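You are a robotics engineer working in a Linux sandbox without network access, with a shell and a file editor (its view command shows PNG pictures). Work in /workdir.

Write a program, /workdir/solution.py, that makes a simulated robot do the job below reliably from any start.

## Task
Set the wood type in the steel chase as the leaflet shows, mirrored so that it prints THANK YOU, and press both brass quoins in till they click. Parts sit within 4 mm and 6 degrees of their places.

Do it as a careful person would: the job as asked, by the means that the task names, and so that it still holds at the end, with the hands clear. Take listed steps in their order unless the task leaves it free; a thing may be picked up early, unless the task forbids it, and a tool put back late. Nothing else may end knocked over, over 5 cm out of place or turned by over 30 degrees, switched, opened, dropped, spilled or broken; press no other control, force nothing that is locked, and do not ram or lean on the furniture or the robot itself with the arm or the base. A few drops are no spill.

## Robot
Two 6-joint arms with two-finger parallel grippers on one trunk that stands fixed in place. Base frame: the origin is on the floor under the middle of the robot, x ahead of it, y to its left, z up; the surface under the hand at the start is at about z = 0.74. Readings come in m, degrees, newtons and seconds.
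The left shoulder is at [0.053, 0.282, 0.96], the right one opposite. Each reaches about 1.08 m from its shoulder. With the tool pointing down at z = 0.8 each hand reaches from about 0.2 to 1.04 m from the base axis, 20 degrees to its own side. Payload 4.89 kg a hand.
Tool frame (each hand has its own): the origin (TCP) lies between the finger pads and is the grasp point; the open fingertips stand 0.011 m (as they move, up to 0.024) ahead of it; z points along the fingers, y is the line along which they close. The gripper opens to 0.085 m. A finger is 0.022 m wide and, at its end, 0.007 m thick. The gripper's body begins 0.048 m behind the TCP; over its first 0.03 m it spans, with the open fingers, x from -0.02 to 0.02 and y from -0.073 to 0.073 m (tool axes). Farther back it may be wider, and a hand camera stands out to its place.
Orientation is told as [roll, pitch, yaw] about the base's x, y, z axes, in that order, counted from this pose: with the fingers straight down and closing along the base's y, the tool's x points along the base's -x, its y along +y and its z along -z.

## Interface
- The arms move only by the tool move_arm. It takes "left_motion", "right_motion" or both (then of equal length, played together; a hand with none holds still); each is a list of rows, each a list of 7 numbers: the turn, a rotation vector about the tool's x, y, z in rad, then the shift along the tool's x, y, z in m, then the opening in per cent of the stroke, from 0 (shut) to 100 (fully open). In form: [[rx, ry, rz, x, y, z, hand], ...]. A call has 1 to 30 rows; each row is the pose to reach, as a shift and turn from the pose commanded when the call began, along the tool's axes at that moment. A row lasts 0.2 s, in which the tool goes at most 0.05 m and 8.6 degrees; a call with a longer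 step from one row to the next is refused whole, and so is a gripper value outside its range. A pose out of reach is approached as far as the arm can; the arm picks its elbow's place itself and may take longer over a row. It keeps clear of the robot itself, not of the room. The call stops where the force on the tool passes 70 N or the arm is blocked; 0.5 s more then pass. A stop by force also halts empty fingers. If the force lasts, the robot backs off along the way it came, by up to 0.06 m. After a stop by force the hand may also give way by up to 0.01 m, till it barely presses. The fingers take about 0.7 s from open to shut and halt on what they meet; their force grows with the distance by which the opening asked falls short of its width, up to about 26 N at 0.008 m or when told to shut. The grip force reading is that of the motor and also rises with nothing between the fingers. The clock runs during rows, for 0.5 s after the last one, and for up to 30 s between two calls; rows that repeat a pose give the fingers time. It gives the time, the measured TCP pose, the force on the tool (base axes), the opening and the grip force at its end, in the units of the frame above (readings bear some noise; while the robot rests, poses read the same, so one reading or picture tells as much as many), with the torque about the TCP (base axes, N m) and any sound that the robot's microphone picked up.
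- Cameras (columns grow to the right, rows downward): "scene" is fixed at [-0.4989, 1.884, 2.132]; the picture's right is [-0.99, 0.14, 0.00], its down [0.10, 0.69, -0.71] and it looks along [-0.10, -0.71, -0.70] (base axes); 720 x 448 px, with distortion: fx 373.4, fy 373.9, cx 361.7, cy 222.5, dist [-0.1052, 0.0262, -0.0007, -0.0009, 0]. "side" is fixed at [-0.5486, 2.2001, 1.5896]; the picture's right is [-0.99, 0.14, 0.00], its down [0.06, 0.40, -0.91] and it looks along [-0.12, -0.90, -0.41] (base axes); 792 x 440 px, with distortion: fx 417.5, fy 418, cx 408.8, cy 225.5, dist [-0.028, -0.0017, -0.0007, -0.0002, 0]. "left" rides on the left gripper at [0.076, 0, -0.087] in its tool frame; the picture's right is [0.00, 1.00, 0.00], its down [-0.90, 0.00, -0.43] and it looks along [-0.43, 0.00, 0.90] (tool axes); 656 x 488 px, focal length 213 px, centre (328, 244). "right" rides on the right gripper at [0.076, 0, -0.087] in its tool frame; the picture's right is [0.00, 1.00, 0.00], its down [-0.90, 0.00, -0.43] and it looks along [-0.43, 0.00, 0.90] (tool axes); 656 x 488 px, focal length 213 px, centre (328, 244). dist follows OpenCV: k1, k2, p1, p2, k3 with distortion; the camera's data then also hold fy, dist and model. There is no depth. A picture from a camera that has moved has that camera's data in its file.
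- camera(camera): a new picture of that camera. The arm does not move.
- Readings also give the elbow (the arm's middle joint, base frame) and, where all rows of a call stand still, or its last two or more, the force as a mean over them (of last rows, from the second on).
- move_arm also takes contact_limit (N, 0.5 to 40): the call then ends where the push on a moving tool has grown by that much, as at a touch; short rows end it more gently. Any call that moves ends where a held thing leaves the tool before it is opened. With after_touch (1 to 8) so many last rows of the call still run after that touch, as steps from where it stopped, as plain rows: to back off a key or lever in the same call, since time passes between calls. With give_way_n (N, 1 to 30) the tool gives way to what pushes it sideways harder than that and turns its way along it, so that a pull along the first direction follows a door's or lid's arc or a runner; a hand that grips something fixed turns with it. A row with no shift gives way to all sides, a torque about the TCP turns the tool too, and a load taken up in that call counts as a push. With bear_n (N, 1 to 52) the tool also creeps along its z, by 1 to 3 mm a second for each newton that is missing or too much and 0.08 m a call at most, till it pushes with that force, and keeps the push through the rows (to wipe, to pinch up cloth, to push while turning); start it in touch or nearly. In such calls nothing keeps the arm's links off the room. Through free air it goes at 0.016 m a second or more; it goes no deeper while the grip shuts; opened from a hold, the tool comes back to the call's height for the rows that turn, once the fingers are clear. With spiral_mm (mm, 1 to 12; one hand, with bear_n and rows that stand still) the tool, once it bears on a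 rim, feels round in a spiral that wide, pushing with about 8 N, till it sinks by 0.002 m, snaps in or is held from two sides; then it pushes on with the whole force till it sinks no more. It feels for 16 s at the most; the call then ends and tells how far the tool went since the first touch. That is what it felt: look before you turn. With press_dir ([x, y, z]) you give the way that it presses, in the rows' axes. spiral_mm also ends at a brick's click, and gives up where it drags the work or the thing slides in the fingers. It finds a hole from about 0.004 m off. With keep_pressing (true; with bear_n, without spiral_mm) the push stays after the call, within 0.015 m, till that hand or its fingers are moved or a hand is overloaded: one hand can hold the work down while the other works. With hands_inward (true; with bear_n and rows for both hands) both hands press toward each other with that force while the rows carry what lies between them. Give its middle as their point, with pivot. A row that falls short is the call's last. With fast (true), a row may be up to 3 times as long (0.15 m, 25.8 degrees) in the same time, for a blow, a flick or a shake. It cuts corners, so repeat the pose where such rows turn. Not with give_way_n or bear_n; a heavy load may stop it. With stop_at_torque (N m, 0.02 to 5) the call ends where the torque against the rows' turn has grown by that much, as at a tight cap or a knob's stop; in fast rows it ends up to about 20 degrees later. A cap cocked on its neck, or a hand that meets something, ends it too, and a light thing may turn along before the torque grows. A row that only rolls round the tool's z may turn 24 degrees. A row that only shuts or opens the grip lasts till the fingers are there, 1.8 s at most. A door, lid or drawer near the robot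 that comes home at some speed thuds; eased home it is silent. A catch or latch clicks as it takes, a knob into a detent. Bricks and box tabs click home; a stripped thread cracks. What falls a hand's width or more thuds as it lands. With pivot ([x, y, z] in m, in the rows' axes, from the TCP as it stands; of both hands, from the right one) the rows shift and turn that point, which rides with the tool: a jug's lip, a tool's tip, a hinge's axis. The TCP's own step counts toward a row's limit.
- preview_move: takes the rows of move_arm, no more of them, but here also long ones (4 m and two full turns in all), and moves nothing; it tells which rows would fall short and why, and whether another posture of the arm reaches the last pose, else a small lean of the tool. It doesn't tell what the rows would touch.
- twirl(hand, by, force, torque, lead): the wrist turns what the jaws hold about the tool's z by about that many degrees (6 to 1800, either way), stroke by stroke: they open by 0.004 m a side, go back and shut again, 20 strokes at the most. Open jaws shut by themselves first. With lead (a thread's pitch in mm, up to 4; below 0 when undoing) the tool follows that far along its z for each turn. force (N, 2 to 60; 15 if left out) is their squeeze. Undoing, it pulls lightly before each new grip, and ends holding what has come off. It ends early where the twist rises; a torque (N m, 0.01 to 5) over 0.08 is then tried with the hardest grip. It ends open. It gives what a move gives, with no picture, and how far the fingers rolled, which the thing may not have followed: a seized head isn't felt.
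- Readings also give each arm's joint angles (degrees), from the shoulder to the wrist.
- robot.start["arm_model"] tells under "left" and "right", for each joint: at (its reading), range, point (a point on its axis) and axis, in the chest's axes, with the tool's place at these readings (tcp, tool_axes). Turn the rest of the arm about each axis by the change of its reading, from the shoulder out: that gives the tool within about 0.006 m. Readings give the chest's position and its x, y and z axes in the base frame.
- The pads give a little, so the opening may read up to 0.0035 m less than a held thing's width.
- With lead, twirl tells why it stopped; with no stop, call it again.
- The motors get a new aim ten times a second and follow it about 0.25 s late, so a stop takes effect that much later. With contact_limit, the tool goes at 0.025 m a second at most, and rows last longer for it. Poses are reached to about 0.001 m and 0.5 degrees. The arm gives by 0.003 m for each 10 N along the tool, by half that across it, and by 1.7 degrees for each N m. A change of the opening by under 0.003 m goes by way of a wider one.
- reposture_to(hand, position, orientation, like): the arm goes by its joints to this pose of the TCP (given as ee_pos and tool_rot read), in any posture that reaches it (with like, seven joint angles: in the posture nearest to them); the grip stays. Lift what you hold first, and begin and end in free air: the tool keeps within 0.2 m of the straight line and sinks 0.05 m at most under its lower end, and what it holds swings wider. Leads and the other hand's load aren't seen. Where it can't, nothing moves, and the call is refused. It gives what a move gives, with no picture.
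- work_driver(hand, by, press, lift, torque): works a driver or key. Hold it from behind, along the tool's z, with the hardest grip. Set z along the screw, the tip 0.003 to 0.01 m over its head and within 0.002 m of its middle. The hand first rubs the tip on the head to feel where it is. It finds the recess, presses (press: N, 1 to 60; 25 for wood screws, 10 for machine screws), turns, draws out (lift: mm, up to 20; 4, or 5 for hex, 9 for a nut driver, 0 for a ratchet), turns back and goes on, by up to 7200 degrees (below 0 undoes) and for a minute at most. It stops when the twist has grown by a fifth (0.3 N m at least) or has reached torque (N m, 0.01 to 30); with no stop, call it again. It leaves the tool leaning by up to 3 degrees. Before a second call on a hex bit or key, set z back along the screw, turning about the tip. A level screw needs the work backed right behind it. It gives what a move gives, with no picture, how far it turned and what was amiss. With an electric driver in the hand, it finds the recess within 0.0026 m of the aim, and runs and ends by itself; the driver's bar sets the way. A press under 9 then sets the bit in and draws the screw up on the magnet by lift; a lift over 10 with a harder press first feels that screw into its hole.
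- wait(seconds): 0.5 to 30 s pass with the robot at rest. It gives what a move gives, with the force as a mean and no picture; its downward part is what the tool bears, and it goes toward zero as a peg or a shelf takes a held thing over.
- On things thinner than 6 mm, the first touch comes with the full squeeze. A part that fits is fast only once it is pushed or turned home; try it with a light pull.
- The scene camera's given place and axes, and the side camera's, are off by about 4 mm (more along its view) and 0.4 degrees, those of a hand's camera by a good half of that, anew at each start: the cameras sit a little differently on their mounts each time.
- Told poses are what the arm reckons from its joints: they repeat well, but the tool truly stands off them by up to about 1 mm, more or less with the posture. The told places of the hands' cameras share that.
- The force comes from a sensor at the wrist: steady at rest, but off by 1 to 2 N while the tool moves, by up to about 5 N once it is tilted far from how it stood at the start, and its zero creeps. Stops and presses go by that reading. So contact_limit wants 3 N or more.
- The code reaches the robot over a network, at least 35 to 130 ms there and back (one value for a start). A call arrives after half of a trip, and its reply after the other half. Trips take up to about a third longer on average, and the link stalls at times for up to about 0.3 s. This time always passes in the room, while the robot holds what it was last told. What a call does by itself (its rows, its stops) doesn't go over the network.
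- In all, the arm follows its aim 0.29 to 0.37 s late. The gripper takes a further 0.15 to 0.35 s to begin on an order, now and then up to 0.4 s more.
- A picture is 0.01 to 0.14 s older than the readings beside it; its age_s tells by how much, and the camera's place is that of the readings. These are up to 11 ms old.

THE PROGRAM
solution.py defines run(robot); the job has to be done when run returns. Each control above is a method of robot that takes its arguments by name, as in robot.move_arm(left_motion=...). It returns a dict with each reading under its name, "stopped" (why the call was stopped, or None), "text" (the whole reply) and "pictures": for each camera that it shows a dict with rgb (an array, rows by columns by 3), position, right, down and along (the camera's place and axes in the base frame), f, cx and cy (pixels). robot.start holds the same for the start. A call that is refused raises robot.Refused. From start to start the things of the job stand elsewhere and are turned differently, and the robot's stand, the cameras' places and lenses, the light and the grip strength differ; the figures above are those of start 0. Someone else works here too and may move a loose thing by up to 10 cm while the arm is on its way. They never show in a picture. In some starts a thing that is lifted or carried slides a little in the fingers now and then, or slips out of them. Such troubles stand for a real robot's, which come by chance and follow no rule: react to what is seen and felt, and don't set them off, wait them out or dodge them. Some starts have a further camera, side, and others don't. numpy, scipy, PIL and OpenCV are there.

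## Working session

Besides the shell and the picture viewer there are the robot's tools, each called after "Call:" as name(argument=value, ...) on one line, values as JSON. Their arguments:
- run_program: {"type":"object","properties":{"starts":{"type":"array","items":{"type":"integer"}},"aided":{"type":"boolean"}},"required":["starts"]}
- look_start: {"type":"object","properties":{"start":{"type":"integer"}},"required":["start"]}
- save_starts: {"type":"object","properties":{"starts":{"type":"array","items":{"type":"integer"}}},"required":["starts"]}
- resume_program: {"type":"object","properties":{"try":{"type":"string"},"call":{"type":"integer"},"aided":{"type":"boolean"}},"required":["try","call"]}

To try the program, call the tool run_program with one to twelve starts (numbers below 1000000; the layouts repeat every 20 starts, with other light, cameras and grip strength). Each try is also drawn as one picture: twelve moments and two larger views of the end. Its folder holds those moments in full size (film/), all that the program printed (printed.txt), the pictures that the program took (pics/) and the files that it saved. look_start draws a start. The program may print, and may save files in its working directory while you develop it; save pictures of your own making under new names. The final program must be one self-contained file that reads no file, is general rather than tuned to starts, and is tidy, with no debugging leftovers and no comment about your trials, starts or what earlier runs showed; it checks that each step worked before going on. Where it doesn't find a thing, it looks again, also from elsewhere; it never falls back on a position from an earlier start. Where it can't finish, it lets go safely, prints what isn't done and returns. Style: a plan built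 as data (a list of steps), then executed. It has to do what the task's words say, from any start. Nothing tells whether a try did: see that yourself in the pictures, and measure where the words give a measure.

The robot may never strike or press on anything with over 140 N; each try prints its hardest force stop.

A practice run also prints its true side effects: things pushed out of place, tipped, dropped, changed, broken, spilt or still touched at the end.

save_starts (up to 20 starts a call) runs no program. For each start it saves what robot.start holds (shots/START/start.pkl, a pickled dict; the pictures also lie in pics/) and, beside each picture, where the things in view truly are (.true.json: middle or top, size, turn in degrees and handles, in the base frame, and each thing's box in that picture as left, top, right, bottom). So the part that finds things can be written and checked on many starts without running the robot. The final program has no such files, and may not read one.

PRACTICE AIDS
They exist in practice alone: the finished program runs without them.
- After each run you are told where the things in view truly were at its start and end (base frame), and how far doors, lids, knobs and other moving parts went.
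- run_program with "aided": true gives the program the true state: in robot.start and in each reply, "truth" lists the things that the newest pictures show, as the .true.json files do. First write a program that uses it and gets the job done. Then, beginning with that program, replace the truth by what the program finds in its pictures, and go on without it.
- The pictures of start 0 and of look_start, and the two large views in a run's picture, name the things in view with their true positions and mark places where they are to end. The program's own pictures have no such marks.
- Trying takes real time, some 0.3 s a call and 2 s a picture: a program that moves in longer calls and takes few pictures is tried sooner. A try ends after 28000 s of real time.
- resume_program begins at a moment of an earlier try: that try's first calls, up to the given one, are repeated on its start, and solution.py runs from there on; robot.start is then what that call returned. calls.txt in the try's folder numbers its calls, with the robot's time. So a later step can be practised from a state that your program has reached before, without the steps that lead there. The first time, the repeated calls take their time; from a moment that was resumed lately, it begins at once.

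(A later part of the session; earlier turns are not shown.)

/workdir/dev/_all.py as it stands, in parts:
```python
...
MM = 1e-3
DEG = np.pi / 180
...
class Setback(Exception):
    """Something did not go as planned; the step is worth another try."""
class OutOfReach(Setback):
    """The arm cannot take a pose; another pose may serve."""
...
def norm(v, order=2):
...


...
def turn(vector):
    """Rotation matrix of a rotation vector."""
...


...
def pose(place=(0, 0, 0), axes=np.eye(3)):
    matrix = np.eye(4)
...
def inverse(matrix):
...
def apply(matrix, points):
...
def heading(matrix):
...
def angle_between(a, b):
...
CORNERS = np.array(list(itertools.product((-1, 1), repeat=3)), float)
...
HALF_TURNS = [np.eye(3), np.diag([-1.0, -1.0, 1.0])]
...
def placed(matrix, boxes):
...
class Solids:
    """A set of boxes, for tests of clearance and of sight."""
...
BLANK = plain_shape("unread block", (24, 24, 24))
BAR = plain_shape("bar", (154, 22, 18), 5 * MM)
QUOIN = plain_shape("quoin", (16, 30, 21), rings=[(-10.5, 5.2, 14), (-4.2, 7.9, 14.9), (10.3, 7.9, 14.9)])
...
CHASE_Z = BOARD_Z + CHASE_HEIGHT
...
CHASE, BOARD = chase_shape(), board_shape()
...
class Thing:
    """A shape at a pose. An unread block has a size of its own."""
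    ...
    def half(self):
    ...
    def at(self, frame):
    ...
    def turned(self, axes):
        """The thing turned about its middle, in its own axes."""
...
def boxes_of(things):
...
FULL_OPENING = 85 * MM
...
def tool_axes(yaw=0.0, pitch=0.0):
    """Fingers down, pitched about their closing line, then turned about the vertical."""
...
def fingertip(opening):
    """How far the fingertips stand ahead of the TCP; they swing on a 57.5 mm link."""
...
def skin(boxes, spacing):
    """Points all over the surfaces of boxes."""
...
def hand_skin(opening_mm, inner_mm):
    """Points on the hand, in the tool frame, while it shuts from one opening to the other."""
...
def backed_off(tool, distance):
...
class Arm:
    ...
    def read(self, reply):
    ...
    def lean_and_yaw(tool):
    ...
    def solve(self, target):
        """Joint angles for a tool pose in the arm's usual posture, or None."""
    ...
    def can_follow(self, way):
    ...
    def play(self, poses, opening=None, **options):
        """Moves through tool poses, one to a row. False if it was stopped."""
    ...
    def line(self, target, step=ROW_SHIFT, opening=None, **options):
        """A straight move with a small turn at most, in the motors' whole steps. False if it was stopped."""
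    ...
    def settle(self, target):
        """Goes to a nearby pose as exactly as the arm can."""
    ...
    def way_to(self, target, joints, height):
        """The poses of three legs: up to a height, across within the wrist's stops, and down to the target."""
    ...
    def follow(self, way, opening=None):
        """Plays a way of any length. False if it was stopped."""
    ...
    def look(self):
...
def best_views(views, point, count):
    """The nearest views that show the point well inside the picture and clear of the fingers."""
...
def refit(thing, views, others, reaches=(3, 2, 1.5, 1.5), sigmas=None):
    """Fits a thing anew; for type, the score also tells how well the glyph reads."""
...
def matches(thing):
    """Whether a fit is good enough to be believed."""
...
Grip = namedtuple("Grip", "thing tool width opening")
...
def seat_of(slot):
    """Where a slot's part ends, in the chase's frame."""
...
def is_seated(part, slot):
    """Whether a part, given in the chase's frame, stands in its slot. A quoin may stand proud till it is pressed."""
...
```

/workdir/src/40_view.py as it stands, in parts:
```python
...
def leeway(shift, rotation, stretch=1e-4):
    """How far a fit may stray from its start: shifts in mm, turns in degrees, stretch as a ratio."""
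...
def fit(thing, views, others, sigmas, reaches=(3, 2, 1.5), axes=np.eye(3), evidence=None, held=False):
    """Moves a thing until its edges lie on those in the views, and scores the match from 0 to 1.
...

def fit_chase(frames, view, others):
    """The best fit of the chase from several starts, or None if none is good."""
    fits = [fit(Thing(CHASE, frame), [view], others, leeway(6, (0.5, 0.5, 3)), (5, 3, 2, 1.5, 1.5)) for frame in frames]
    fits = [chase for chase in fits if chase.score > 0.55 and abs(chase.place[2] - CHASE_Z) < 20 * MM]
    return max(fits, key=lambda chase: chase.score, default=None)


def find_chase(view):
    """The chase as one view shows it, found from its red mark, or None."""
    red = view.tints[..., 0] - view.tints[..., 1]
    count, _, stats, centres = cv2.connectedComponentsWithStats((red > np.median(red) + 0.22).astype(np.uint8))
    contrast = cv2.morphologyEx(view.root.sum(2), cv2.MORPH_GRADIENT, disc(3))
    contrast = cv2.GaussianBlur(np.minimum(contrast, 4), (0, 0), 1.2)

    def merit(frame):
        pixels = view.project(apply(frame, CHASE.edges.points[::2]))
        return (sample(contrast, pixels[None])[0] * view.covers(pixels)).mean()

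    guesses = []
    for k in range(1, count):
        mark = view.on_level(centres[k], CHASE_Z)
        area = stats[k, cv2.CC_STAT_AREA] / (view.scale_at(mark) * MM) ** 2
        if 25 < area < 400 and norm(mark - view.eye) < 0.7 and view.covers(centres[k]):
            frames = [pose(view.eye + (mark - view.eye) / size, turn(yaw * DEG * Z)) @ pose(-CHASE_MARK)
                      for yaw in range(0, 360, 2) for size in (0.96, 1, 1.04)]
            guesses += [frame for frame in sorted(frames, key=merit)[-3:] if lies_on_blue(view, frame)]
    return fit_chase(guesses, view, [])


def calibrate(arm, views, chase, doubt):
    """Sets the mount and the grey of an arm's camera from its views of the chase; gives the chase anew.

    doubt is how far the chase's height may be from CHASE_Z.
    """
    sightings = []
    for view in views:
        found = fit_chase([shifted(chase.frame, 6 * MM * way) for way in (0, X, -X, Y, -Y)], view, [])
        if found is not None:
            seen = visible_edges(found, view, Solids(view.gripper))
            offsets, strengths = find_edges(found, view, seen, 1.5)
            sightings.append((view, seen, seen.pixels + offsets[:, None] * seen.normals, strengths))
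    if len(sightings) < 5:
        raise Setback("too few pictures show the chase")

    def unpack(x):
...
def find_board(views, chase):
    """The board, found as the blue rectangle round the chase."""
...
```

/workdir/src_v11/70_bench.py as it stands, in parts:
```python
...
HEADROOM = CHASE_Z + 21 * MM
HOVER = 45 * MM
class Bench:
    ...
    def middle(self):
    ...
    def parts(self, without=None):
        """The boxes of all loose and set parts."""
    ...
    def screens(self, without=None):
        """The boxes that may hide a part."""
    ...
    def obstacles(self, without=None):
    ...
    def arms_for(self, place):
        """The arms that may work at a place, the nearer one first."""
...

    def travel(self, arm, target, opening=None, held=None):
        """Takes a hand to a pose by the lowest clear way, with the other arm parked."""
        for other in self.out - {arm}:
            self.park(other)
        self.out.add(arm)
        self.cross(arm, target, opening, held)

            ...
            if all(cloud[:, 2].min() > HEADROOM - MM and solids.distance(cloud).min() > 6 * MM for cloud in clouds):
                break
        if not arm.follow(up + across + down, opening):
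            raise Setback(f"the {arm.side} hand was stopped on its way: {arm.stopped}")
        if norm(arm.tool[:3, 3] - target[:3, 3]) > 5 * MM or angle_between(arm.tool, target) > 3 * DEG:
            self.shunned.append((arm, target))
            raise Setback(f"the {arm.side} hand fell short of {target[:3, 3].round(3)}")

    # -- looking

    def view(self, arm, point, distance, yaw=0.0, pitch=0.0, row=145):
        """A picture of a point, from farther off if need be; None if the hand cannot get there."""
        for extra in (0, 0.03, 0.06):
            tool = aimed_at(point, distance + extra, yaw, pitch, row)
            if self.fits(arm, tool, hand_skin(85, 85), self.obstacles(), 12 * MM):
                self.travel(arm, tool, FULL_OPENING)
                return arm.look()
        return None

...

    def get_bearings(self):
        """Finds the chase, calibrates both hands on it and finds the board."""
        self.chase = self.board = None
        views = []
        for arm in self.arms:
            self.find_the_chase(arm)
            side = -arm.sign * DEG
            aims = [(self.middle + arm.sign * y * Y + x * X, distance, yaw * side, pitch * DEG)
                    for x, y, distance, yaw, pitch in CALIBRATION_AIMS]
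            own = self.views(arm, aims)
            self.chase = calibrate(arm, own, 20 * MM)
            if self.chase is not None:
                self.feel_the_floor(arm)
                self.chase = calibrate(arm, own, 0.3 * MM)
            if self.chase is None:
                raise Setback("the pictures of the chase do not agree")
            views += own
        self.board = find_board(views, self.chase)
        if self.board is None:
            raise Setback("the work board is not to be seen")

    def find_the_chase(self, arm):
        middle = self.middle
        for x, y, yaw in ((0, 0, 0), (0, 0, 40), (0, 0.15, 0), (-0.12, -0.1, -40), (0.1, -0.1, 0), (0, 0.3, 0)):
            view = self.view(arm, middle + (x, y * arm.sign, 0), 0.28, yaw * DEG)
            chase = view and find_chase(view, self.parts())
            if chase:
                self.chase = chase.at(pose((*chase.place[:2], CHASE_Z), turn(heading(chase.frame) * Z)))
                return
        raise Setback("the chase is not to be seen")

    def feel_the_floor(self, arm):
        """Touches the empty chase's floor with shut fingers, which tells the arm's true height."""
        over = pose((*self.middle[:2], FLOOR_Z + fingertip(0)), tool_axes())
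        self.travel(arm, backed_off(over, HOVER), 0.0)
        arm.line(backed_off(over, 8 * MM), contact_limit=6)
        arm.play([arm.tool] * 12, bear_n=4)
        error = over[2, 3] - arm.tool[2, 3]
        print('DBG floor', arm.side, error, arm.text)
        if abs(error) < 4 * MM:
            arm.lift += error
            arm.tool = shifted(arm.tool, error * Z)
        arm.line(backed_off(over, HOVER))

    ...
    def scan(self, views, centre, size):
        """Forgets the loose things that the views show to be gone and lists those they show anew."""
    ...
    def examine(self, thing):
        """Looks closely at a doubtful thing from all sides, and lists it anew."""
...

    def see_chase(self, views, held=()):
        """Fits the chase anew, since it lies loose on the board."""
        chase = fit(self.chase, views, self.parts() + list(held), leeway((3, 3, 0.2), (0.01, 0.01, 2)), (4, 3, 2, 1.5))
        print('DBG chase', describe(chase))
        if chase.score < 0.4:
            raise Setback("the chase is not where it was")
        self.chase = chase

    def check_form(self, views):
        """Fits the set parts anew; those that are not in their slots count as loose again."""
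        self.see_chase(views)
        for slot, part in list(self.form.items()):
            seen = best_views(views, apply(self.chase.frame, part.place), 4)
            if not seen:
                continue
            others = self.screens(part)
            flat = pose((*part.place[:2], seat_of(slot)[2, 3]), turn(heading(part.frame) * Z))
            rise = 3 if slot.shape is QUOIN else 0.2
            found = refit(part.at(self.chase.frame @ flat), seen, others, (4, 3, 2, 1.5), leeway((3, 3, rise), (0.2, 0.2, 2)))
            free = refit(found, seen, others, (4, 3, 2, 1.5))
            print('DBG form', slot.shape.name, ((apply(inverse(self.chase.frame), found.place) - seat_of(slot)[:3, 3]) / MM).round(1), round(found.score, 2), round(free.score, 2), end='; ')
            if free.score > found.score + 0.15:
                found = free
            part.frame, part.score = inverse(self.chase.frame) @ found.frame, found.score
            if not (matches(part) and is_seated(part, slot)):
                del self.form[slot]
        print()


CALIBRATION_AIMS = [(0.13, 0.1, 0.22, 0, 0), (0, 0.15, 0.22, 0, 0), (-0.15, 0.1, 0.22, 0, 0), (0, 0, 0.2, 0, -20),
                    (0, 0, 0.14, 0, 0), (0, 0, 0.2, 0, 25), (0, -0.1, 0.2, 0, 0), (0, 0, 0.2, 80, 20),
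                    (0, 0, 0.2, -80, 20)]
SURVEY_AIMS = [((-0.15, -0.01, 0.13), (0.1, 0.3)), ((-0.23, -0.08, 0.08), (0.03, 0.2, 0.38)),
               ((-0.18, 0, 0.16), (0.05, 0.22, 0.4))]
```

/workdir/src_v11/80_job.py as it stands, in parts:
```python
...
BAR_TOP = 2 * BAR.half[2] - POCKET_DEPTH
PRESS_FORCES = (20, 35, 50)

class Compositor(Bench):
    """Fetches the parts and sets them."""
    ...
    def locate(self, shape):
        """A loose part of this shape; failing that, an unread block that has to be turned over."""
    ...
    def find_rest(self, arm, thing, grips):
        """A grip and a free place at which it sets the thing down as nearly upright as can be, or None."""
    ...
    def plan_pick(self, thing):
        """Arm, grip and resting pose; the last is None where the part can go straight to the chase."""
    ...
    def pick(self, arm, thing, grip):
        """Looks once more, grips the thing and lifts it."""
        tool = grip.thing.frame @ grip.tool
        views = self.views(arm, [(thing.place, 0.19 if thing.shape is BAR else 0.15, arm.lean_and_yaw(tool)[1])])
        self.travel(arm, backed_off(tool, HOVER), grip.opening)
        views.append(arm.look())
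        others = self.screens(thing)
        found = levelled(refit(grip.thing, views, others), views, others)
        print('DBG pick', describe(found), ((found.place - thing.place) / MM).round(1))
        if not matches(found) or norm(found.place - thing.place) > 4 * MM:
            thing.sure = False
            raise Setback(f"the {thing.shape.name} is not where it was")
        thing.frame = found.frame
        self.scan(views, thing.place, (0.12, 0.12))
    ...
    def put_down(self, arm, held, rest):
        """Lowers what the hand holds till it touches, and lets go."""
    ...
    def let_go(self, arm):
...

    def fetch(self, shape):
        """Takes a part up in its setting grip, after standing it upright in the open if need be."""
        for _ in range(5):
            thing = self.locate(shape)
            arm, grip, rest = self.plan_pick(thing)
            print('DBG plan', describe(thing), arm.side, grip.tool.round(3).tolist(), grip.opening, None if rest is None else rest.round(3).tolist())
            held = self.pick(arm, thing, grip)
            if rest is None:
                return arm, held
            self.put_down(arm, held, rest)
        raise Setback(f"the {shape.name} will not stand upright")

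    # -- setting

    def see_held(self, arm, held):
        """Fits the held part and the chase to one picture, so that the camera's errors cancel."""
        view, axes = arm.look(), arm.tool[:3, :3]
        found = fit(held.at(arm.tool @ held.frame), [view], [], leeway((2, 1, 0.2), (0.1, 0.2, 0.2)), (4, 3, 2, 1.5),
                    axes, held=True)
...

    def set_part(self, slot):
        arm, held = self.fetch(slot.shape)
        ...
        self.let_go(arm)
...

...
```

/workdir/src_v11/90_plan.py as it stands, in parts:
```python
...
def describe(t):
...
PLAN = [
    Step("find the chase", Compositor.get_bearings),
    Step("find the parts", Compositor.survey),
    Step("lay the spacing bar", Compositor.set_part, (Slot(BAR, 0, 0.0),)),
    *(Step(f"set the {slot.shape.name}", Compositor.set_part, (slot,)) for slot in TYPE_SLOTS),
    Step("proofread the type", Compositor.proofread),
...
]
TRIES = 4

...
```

```bash
cd /workdir && python - <<'EOF'
def sub(path, old, new, count=1):
    s=open(path).read()
    assert old in s, (path, old)
    open(path,'w').write(s.replace(old,new,count))
def between(path, a, b, new):
    s=open(path).read()
    i=s.index(a); j=s.index(b,i) if b else len(s)
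    open(path,'w').write(s[:i]+new+s[j:])

p='src/40_view.py'
between(p,'def fit_chase','def find_chase','''def fit_chase(frames, view, contents=()):
    """The best fit of the chase from several starts, or None if none is good. contents are boxes that stand in it."""
    fits = [fit(Thing(CHASE, frame), [view], placed(frame, contents), leeway(6, (0.5, 0.5, 3)), (5, 3, 2, 1.5, 1.5))
            for frame in frames]
    fits = [chase for chase in fits if chase.score > 0.55 and abs(chase.place[2] - CHASE_Z) < 20 * MM]
    return max(fits, key=lambda chase: chase.score, default=None)


''')
sub(p,'def find_chase(view):','def find_chase(view, contents=()):')
sub(p,'return fit_chase(guesses, view, [])','return fit_chase(guesses, view, contents)')
sub(p,'for way in (0, X, -X, Y, -Y)], view, [])','for way in (0, X, -X, Y, -Y)], view)')

p='src/70_bench.py'
between(p,'    def travel(','    # -- looking','''    def travel(self, arm, target, opening=None, held=None, onward=()):
        """Takes a hand to a pose by the lowest clear way, with the other arm parked."""
        for other in self.out - {arm}:
            self.park(other)
        self.out.add(arm)
        self.cross(arm, target, opening, held, onward)

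    def park(self, arm):
        self.cross(arm, pose((0.45, self.middle[1] + 0.38 * arm.sign, 1.05), tool_axes()), FULL_OPENING)
        self.out.discard(arm)

    def cross(self, arm, target, opening=None, held=None, onward=()):
        """onward are poses that the hand must be able to take next."""
        joints = arm.solve(target)
        if joints is not None:
            way = self.lowest_way(arm, target, joints, opening, held)
            if arm.can_follow(way + list(onward)):
                if not arm.follow(way, opening):
                    raise Setback(f"the {arm.side} hand was stopped on its way: {arm.stopped}")
                if norm(arm.tool[:3, 3] - target[:3, 3]) < 5 * MM and angle_between(arm.tool, target) < 3 * DEG:
                    return
        self.shunned.append((arm, target))
        raise OutOfReach(f"the {arm.side} hand cannot reach {target[:3, 3].round(3)}")

    def lowest_way(self, arm, target, joints, opening, held):
        widths = sorted((round(arm.opening / MM), round((opening or arm.opening) / MM)))
        points = np.vstack([hand_skin(*widths[::-1])] + ([skin(held.boxes, 10 * MM)] if held else []))
        tall = Solids([(frame, half) for frame, half in self.obstacles()
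                       if apply(frame, CORNERS * half)[:, 2].max() > CHASE_Z + 14 * MM])
        for height in (0, 0.825, 0.85, 0.88, 0.92, 0.98):
            up, across, down = arm.way_to(target, joints, height)
            clouds = (apply(tool, points) for tool in ([arm.tool] + up)[-1:] + across)
            if all(cloud[:, 2].min() > HEADROOM - MM and tall.distance(cloud).min() > 6 * MM for cloud in clouds):
                break
        return up + across + down or [target]

''')
sub(p,'''                self.travel(arm, tool, FULL_OPENING)
                return arm.look()
''','''                with suppress(OutOfReach):
                    self.travel(arm, tool, FULL_OPENING)
                    return arm.look()
''')
between(p,'    def get_bearings','    def feel_the_floor','''    def get_bearings(self):
        """Finds the chase, calibrates both hands on it and finds the board."""
        self.chase = self.board = None
        self.find_the_chase()
        views = []
        for arm in self.arms:
            aims = [(self.middle + (x, arm.sign * y, 0), distance, -arm.sign * yaw * DEG, pitch * DEG)
                    for x, y, distance, yaw, pitch in CALIBRATION_AIMS]
            own = self.views(arm, aims)
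            self.chase = calibrate(arm, own, self.chase, 20 * MM)
            self.feel_the_floor(arm)
            self.chase = calibrate(arm, own, self.chase, 0.3 * MM)
            views += own
            self.board = find_board(views, self.chase)
        if self.board is None:
            raise Setback("the work board is not to be seen")

    def find_the_chase(self):
        """Looks for the chase from high up, from one place after another."""
        for x, y, yaw in SEARCH_AIMS:
            point = self.middle + (x, y, 0)
            view = self.view(self.arms_for(point)[0], point, 0.28, yaw * DEG)
            chase = view and find_chase(view, boxes_of(self.form.values()))
            if chase:
                self.chase = chase.at(pose((*chase.place[:2], CHASE_Z), turn(heading(chase.frame) * Z)))
                return
        raise Setback("the chase is not to be seen")

''')
between(p,'    def see_chase','CALIBRATION_AIMS = ','''    def see_chase(self, views, held=()):
        """Fits the chase anew, since it lies loose on the board."""
        chase = fit(self.chase, views, self.parts() + list(held), leeway((3, 3, 0.2), (0.01, 0.01, 2)), (4, 3, 2, 1.5))
        print('DBG chase', describe(chase))
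        if chase.score < 0.4:
            raise Setback("the chase is not where it was")
        self.chase = chase

    def form_views(self, yaws=(-90, 0, 90)):
        arm = next(iter(self.out), self.arms[0])
        return self.views(arm, [(self.middle, 0.19, yaw * DEG, -8 * DEG, 190) for yaw in yaws])

    def stands(self, slot, views):
        """Whether a set part shows in its slot; if so, its place is brought up to date."""
        part = self.form[slot]
        views = best_views(views, apply(self.chase.frame, part.place), 6)
        if not views or (slot.shape is BAR and len(self.form) > 1):
            return True
        others, reaches = self.screens(part), (4, 3, 2, 1.5)
        flat = self.chase.frame @ pose((*part.place[:2], seat_of(slot)[2, 3]), turn(heading(part.frame) * Z))
        rise = 3 if slot.shape is QUOIN else 0.2
        level = refit(part.at(flat), views, others, reaches, leeway((3, 3, rise), (0.2, 0.2, 2)))
        free = refit(level, views, others, reaches)
        fits = [found.at(inverse(self.chase.frame) @ found.frame) for found in (level, free)]
        print('DBG form', slot.shape.name, ((fits[0].place - seat_of(slot)[:3, 3]) / MM).round(1), round(level.score, 2), round(free.score, 2), end='; ')
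        for found in fits[free.score > level.score + 0.15:]:
            if matches(found) and is_seated(found, slot):
                part.frame = found.frame
                return True
        return False

    def check_form(self, views):
        """Makes sure that all set parts stand in their slots; any that does not counts as loose again."""
        self.see_chase(views)
        doubtful = [slot for slot in self.form if not self.stands(slot, views)]
        print()
        if doubtful:
            views = views + self.form_views((-135, -45, 45, 135))
            self.see_chase(views)
            strays = [slot for slot in doubtful if not self.stands(slot, views)]
            print('DBG doubtful', [s.shape.name for s in doubtful], [s.shape.name for s in strays])
            if strays:
                self.form = {slot: part for slot, part in self.form.items() if slot not in strays}
                self.scan(views, self.middle, (0.2, 0.26))
                raise Setback(f"the {strays[0].shape.name} does not stand in its slot")


SEARCH_AIMS = [(0, 0, 0), (0, 0, 40), (0, 0.15, 0), (0, -0.15, 0), (-0.12, 0, -40), (0, 0.3, 0), (0, -0.3, 0)]
''')

p='src/80_job.py'
sub(p,'PRESS_FORCES = (20, 35, 50)','PRESS_FORCES = (12, 25, 45)')
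sub(p,"self.travel(arm, backed_off(tool, HOVER), grip.opening)\n        views.append","self.travel(arm, backed_off(tool, HOVER), grip.opening, onward=[tool])\n        views.append")
between(p,'    def fetch(','    # -- setting','''    def fetch(self, shape):
        """Takes a part up in its setting grip, after standing it upright in the open if need be."""
        for _ in range(8):
            thing = self.locate(shape)
            arm, grip, rest = self.plan_pick(thing)
            print('DBG plan', describe(thing), arm.side, grip.tool.round(3).tolist(), grip.opening, None if rest is None else rest.round(3).tolist())
            try:
                held = self.pick(arm, thing, grip)
            except OutOfReach:
                continue
            if rest is None:
                return arm, held
            self.put_down(arm, held, rest)
        raise Setback(f"the {shape.name} will not stand upright")

''')
between(p,'    def set_part(',None,'''    def adopt(self, slot):
        """Takes a part that was thought loose, but stands in this slot, into the form."""
        for thing in self.loose:
            for axes in HALF_TURNS[:2 if thing.shape.either_way else 1]:
                part = thing.at(inverse(self.chase.frame) @ thing.frame).turned(axes)
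                if thing.shape is slot.shape and slot not in self.form and is_seated(part, slot):
                    self.form[slot] = part
                    self.loose = [other for other in self.loose if other is not thing]

    def set_part(self, slot):
        self.adopt(slot)
        if slot in self.form:
            return
        arm, held = self.fetch(slot.shape)
        clicks = arm.clicks
        (self.lower_bar if slot.shape is BAR else self.lower_type)(arm, held, slot)
        self.let_go(arm)
        self.form[slot] = held.at(seat_of(slot))
        if arm.clicks > clicks:
            self.clicked.add(slot)
        aim = apply(self.chase.frame, seat_of(slot)[:3, 3] * 0.6), 0.17, arm.lean_and_yaw(arm.tool)[1]
        self.check_form([arm.look()] + self.views(arm, [aim]))

    def press_quoin(self, slot):
        """Presses a quoin down with shut fingers, harder and harder till it clicks."""
        arm, quoin = next(iter(self.out)), self.form[slot]
        top = apply(self.chase.frame, quoin.place + quoin.half[2] * Z - 2 * MM * X)
        tool = pose(top + fingertip(0) * Z, tool_axes(heading(self.chase.frame) + np.pi / 2))
        self.travel(arm, backed_off(tool, 20 * MM), 0.0)
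        arm.settle(backed_off(tool, 8 * MM))
        clicks = arm.clicks
        arm.line(backed_off(tool, -8 * MM), step=2 * MM, contact_limit=5)
        print('DBG touch', arm.tool[2, 3] - fingertip(0), arm.text)
        for force in PRESS_FORCES:
            arm.play([arm.tool] * 8, bear_n=force)
            print('DBG press', force, arm.tool[2, 3] - fingertip(0), arm.text, arm.force)
            if arm.clicks > clicks:
                self.clicked.add(slot)
            if slot in self.clicked:
                break
        arm.line(backed_off(tool, HOVER))
        if slot not in self.clicked:
            raise Setback("the quoin did not click")

    def proofread(self):
        self.check_form(self.form_views())

    def withdraw(self):
        for arm in list(self.out):
            self.park(arm)

    # -- after a setback

    def free_the_hands(self):
        """Sets down what is still held and raises the hands. Gives the place where a part was left or lost."""
        place = None
        if self.carried is not None:
            arm, held = self.carried
            thing = held.at(arm.tool @ held.frame)
            grip = Grip(thing, inverse(held.frame), arm.opening, arm.opening + 10 * MM)
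            found = arm.opening > 10 * MM and self.find_rest(arm, thing, [grip])
            if found:
                self.put_down(arm, held, found[1])
            else:
                self.let_go(arm)
            place = found[1][:3, 3] if found else thing.place
        for arm in self.out:
            if arm.tool[2, 3] < HEADROOM + fingertip(0) + 5 * MM:
                arm.line(backed_off(arm.tool, HOVER), step=15 * MM)
        return place

    def recover(self):
        """Frees the hands and looks again at what may have changed."""
        place = self.free_the_hands()
        if self.board is None:
            return
        if place is not None:
            self.loose.append(Thing(BLANK, pose((*place[:2], CHASE_Z))))
            self.examine(self.loose[-1])
        try:
            self.see_chase(self.form_views((0,)))
        except Setback:
            self.find_the_chase()
            self.see_chase(self.form_views())
''')

p='src/90_plan.py'
between(p,'TRIES = 4',None,'''TRIES = 6


def run(robot):
    compositor = Compositor(robot)
    setbacks, index = Counter(), 0
    while index < len(PLAN) and setbacks[index] < TRIES:
        step = PLAN[index]
        print('DBG STEP', step.what)
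        try:
            step.action(compositor, *step.slots)
            index += 1
        except (Setback, robot.Refused) as setback:
            print(f"Setback at '{step.what}': {setback}")
            setbacks[index] += 1
            with suppress(Setback, robot.Refused):
                compositor.recover()
        empty = [k for k, step in enumerate(PLAN) if any(slot not in compositor.form for slot in step.slots)]
        index = min([index] + empty)
    if index == len(PLAN):
        print("THANK YOU is set and both quoins have clicked.")
        return
    for action in (compositor.free_the_hands, compositor.withdraw):
        with suppress(Setback, robot.Refused):
            action()
    print("Not done: " + "; ".join(step.what for step in PLAN[index:-1]))
''')
EOF
cat > dev/rep.sh <<'EOF'
#!/bin/sh
# summary of runs: rep.sh 013
for d in /workdir/runs/$1_*; do echo "== $d  $(tail -1 $d/calls.txt)"; grep -E "Setback|EVENT|preview|doubtful|Not done|is set|Error|Warn|spiral|Traceback" $d/printed.txt | cut -c1-${2:-230}; done
EOF
chmod +x dev/rep.sh; sh build.sh
```

```text
(no output)
```

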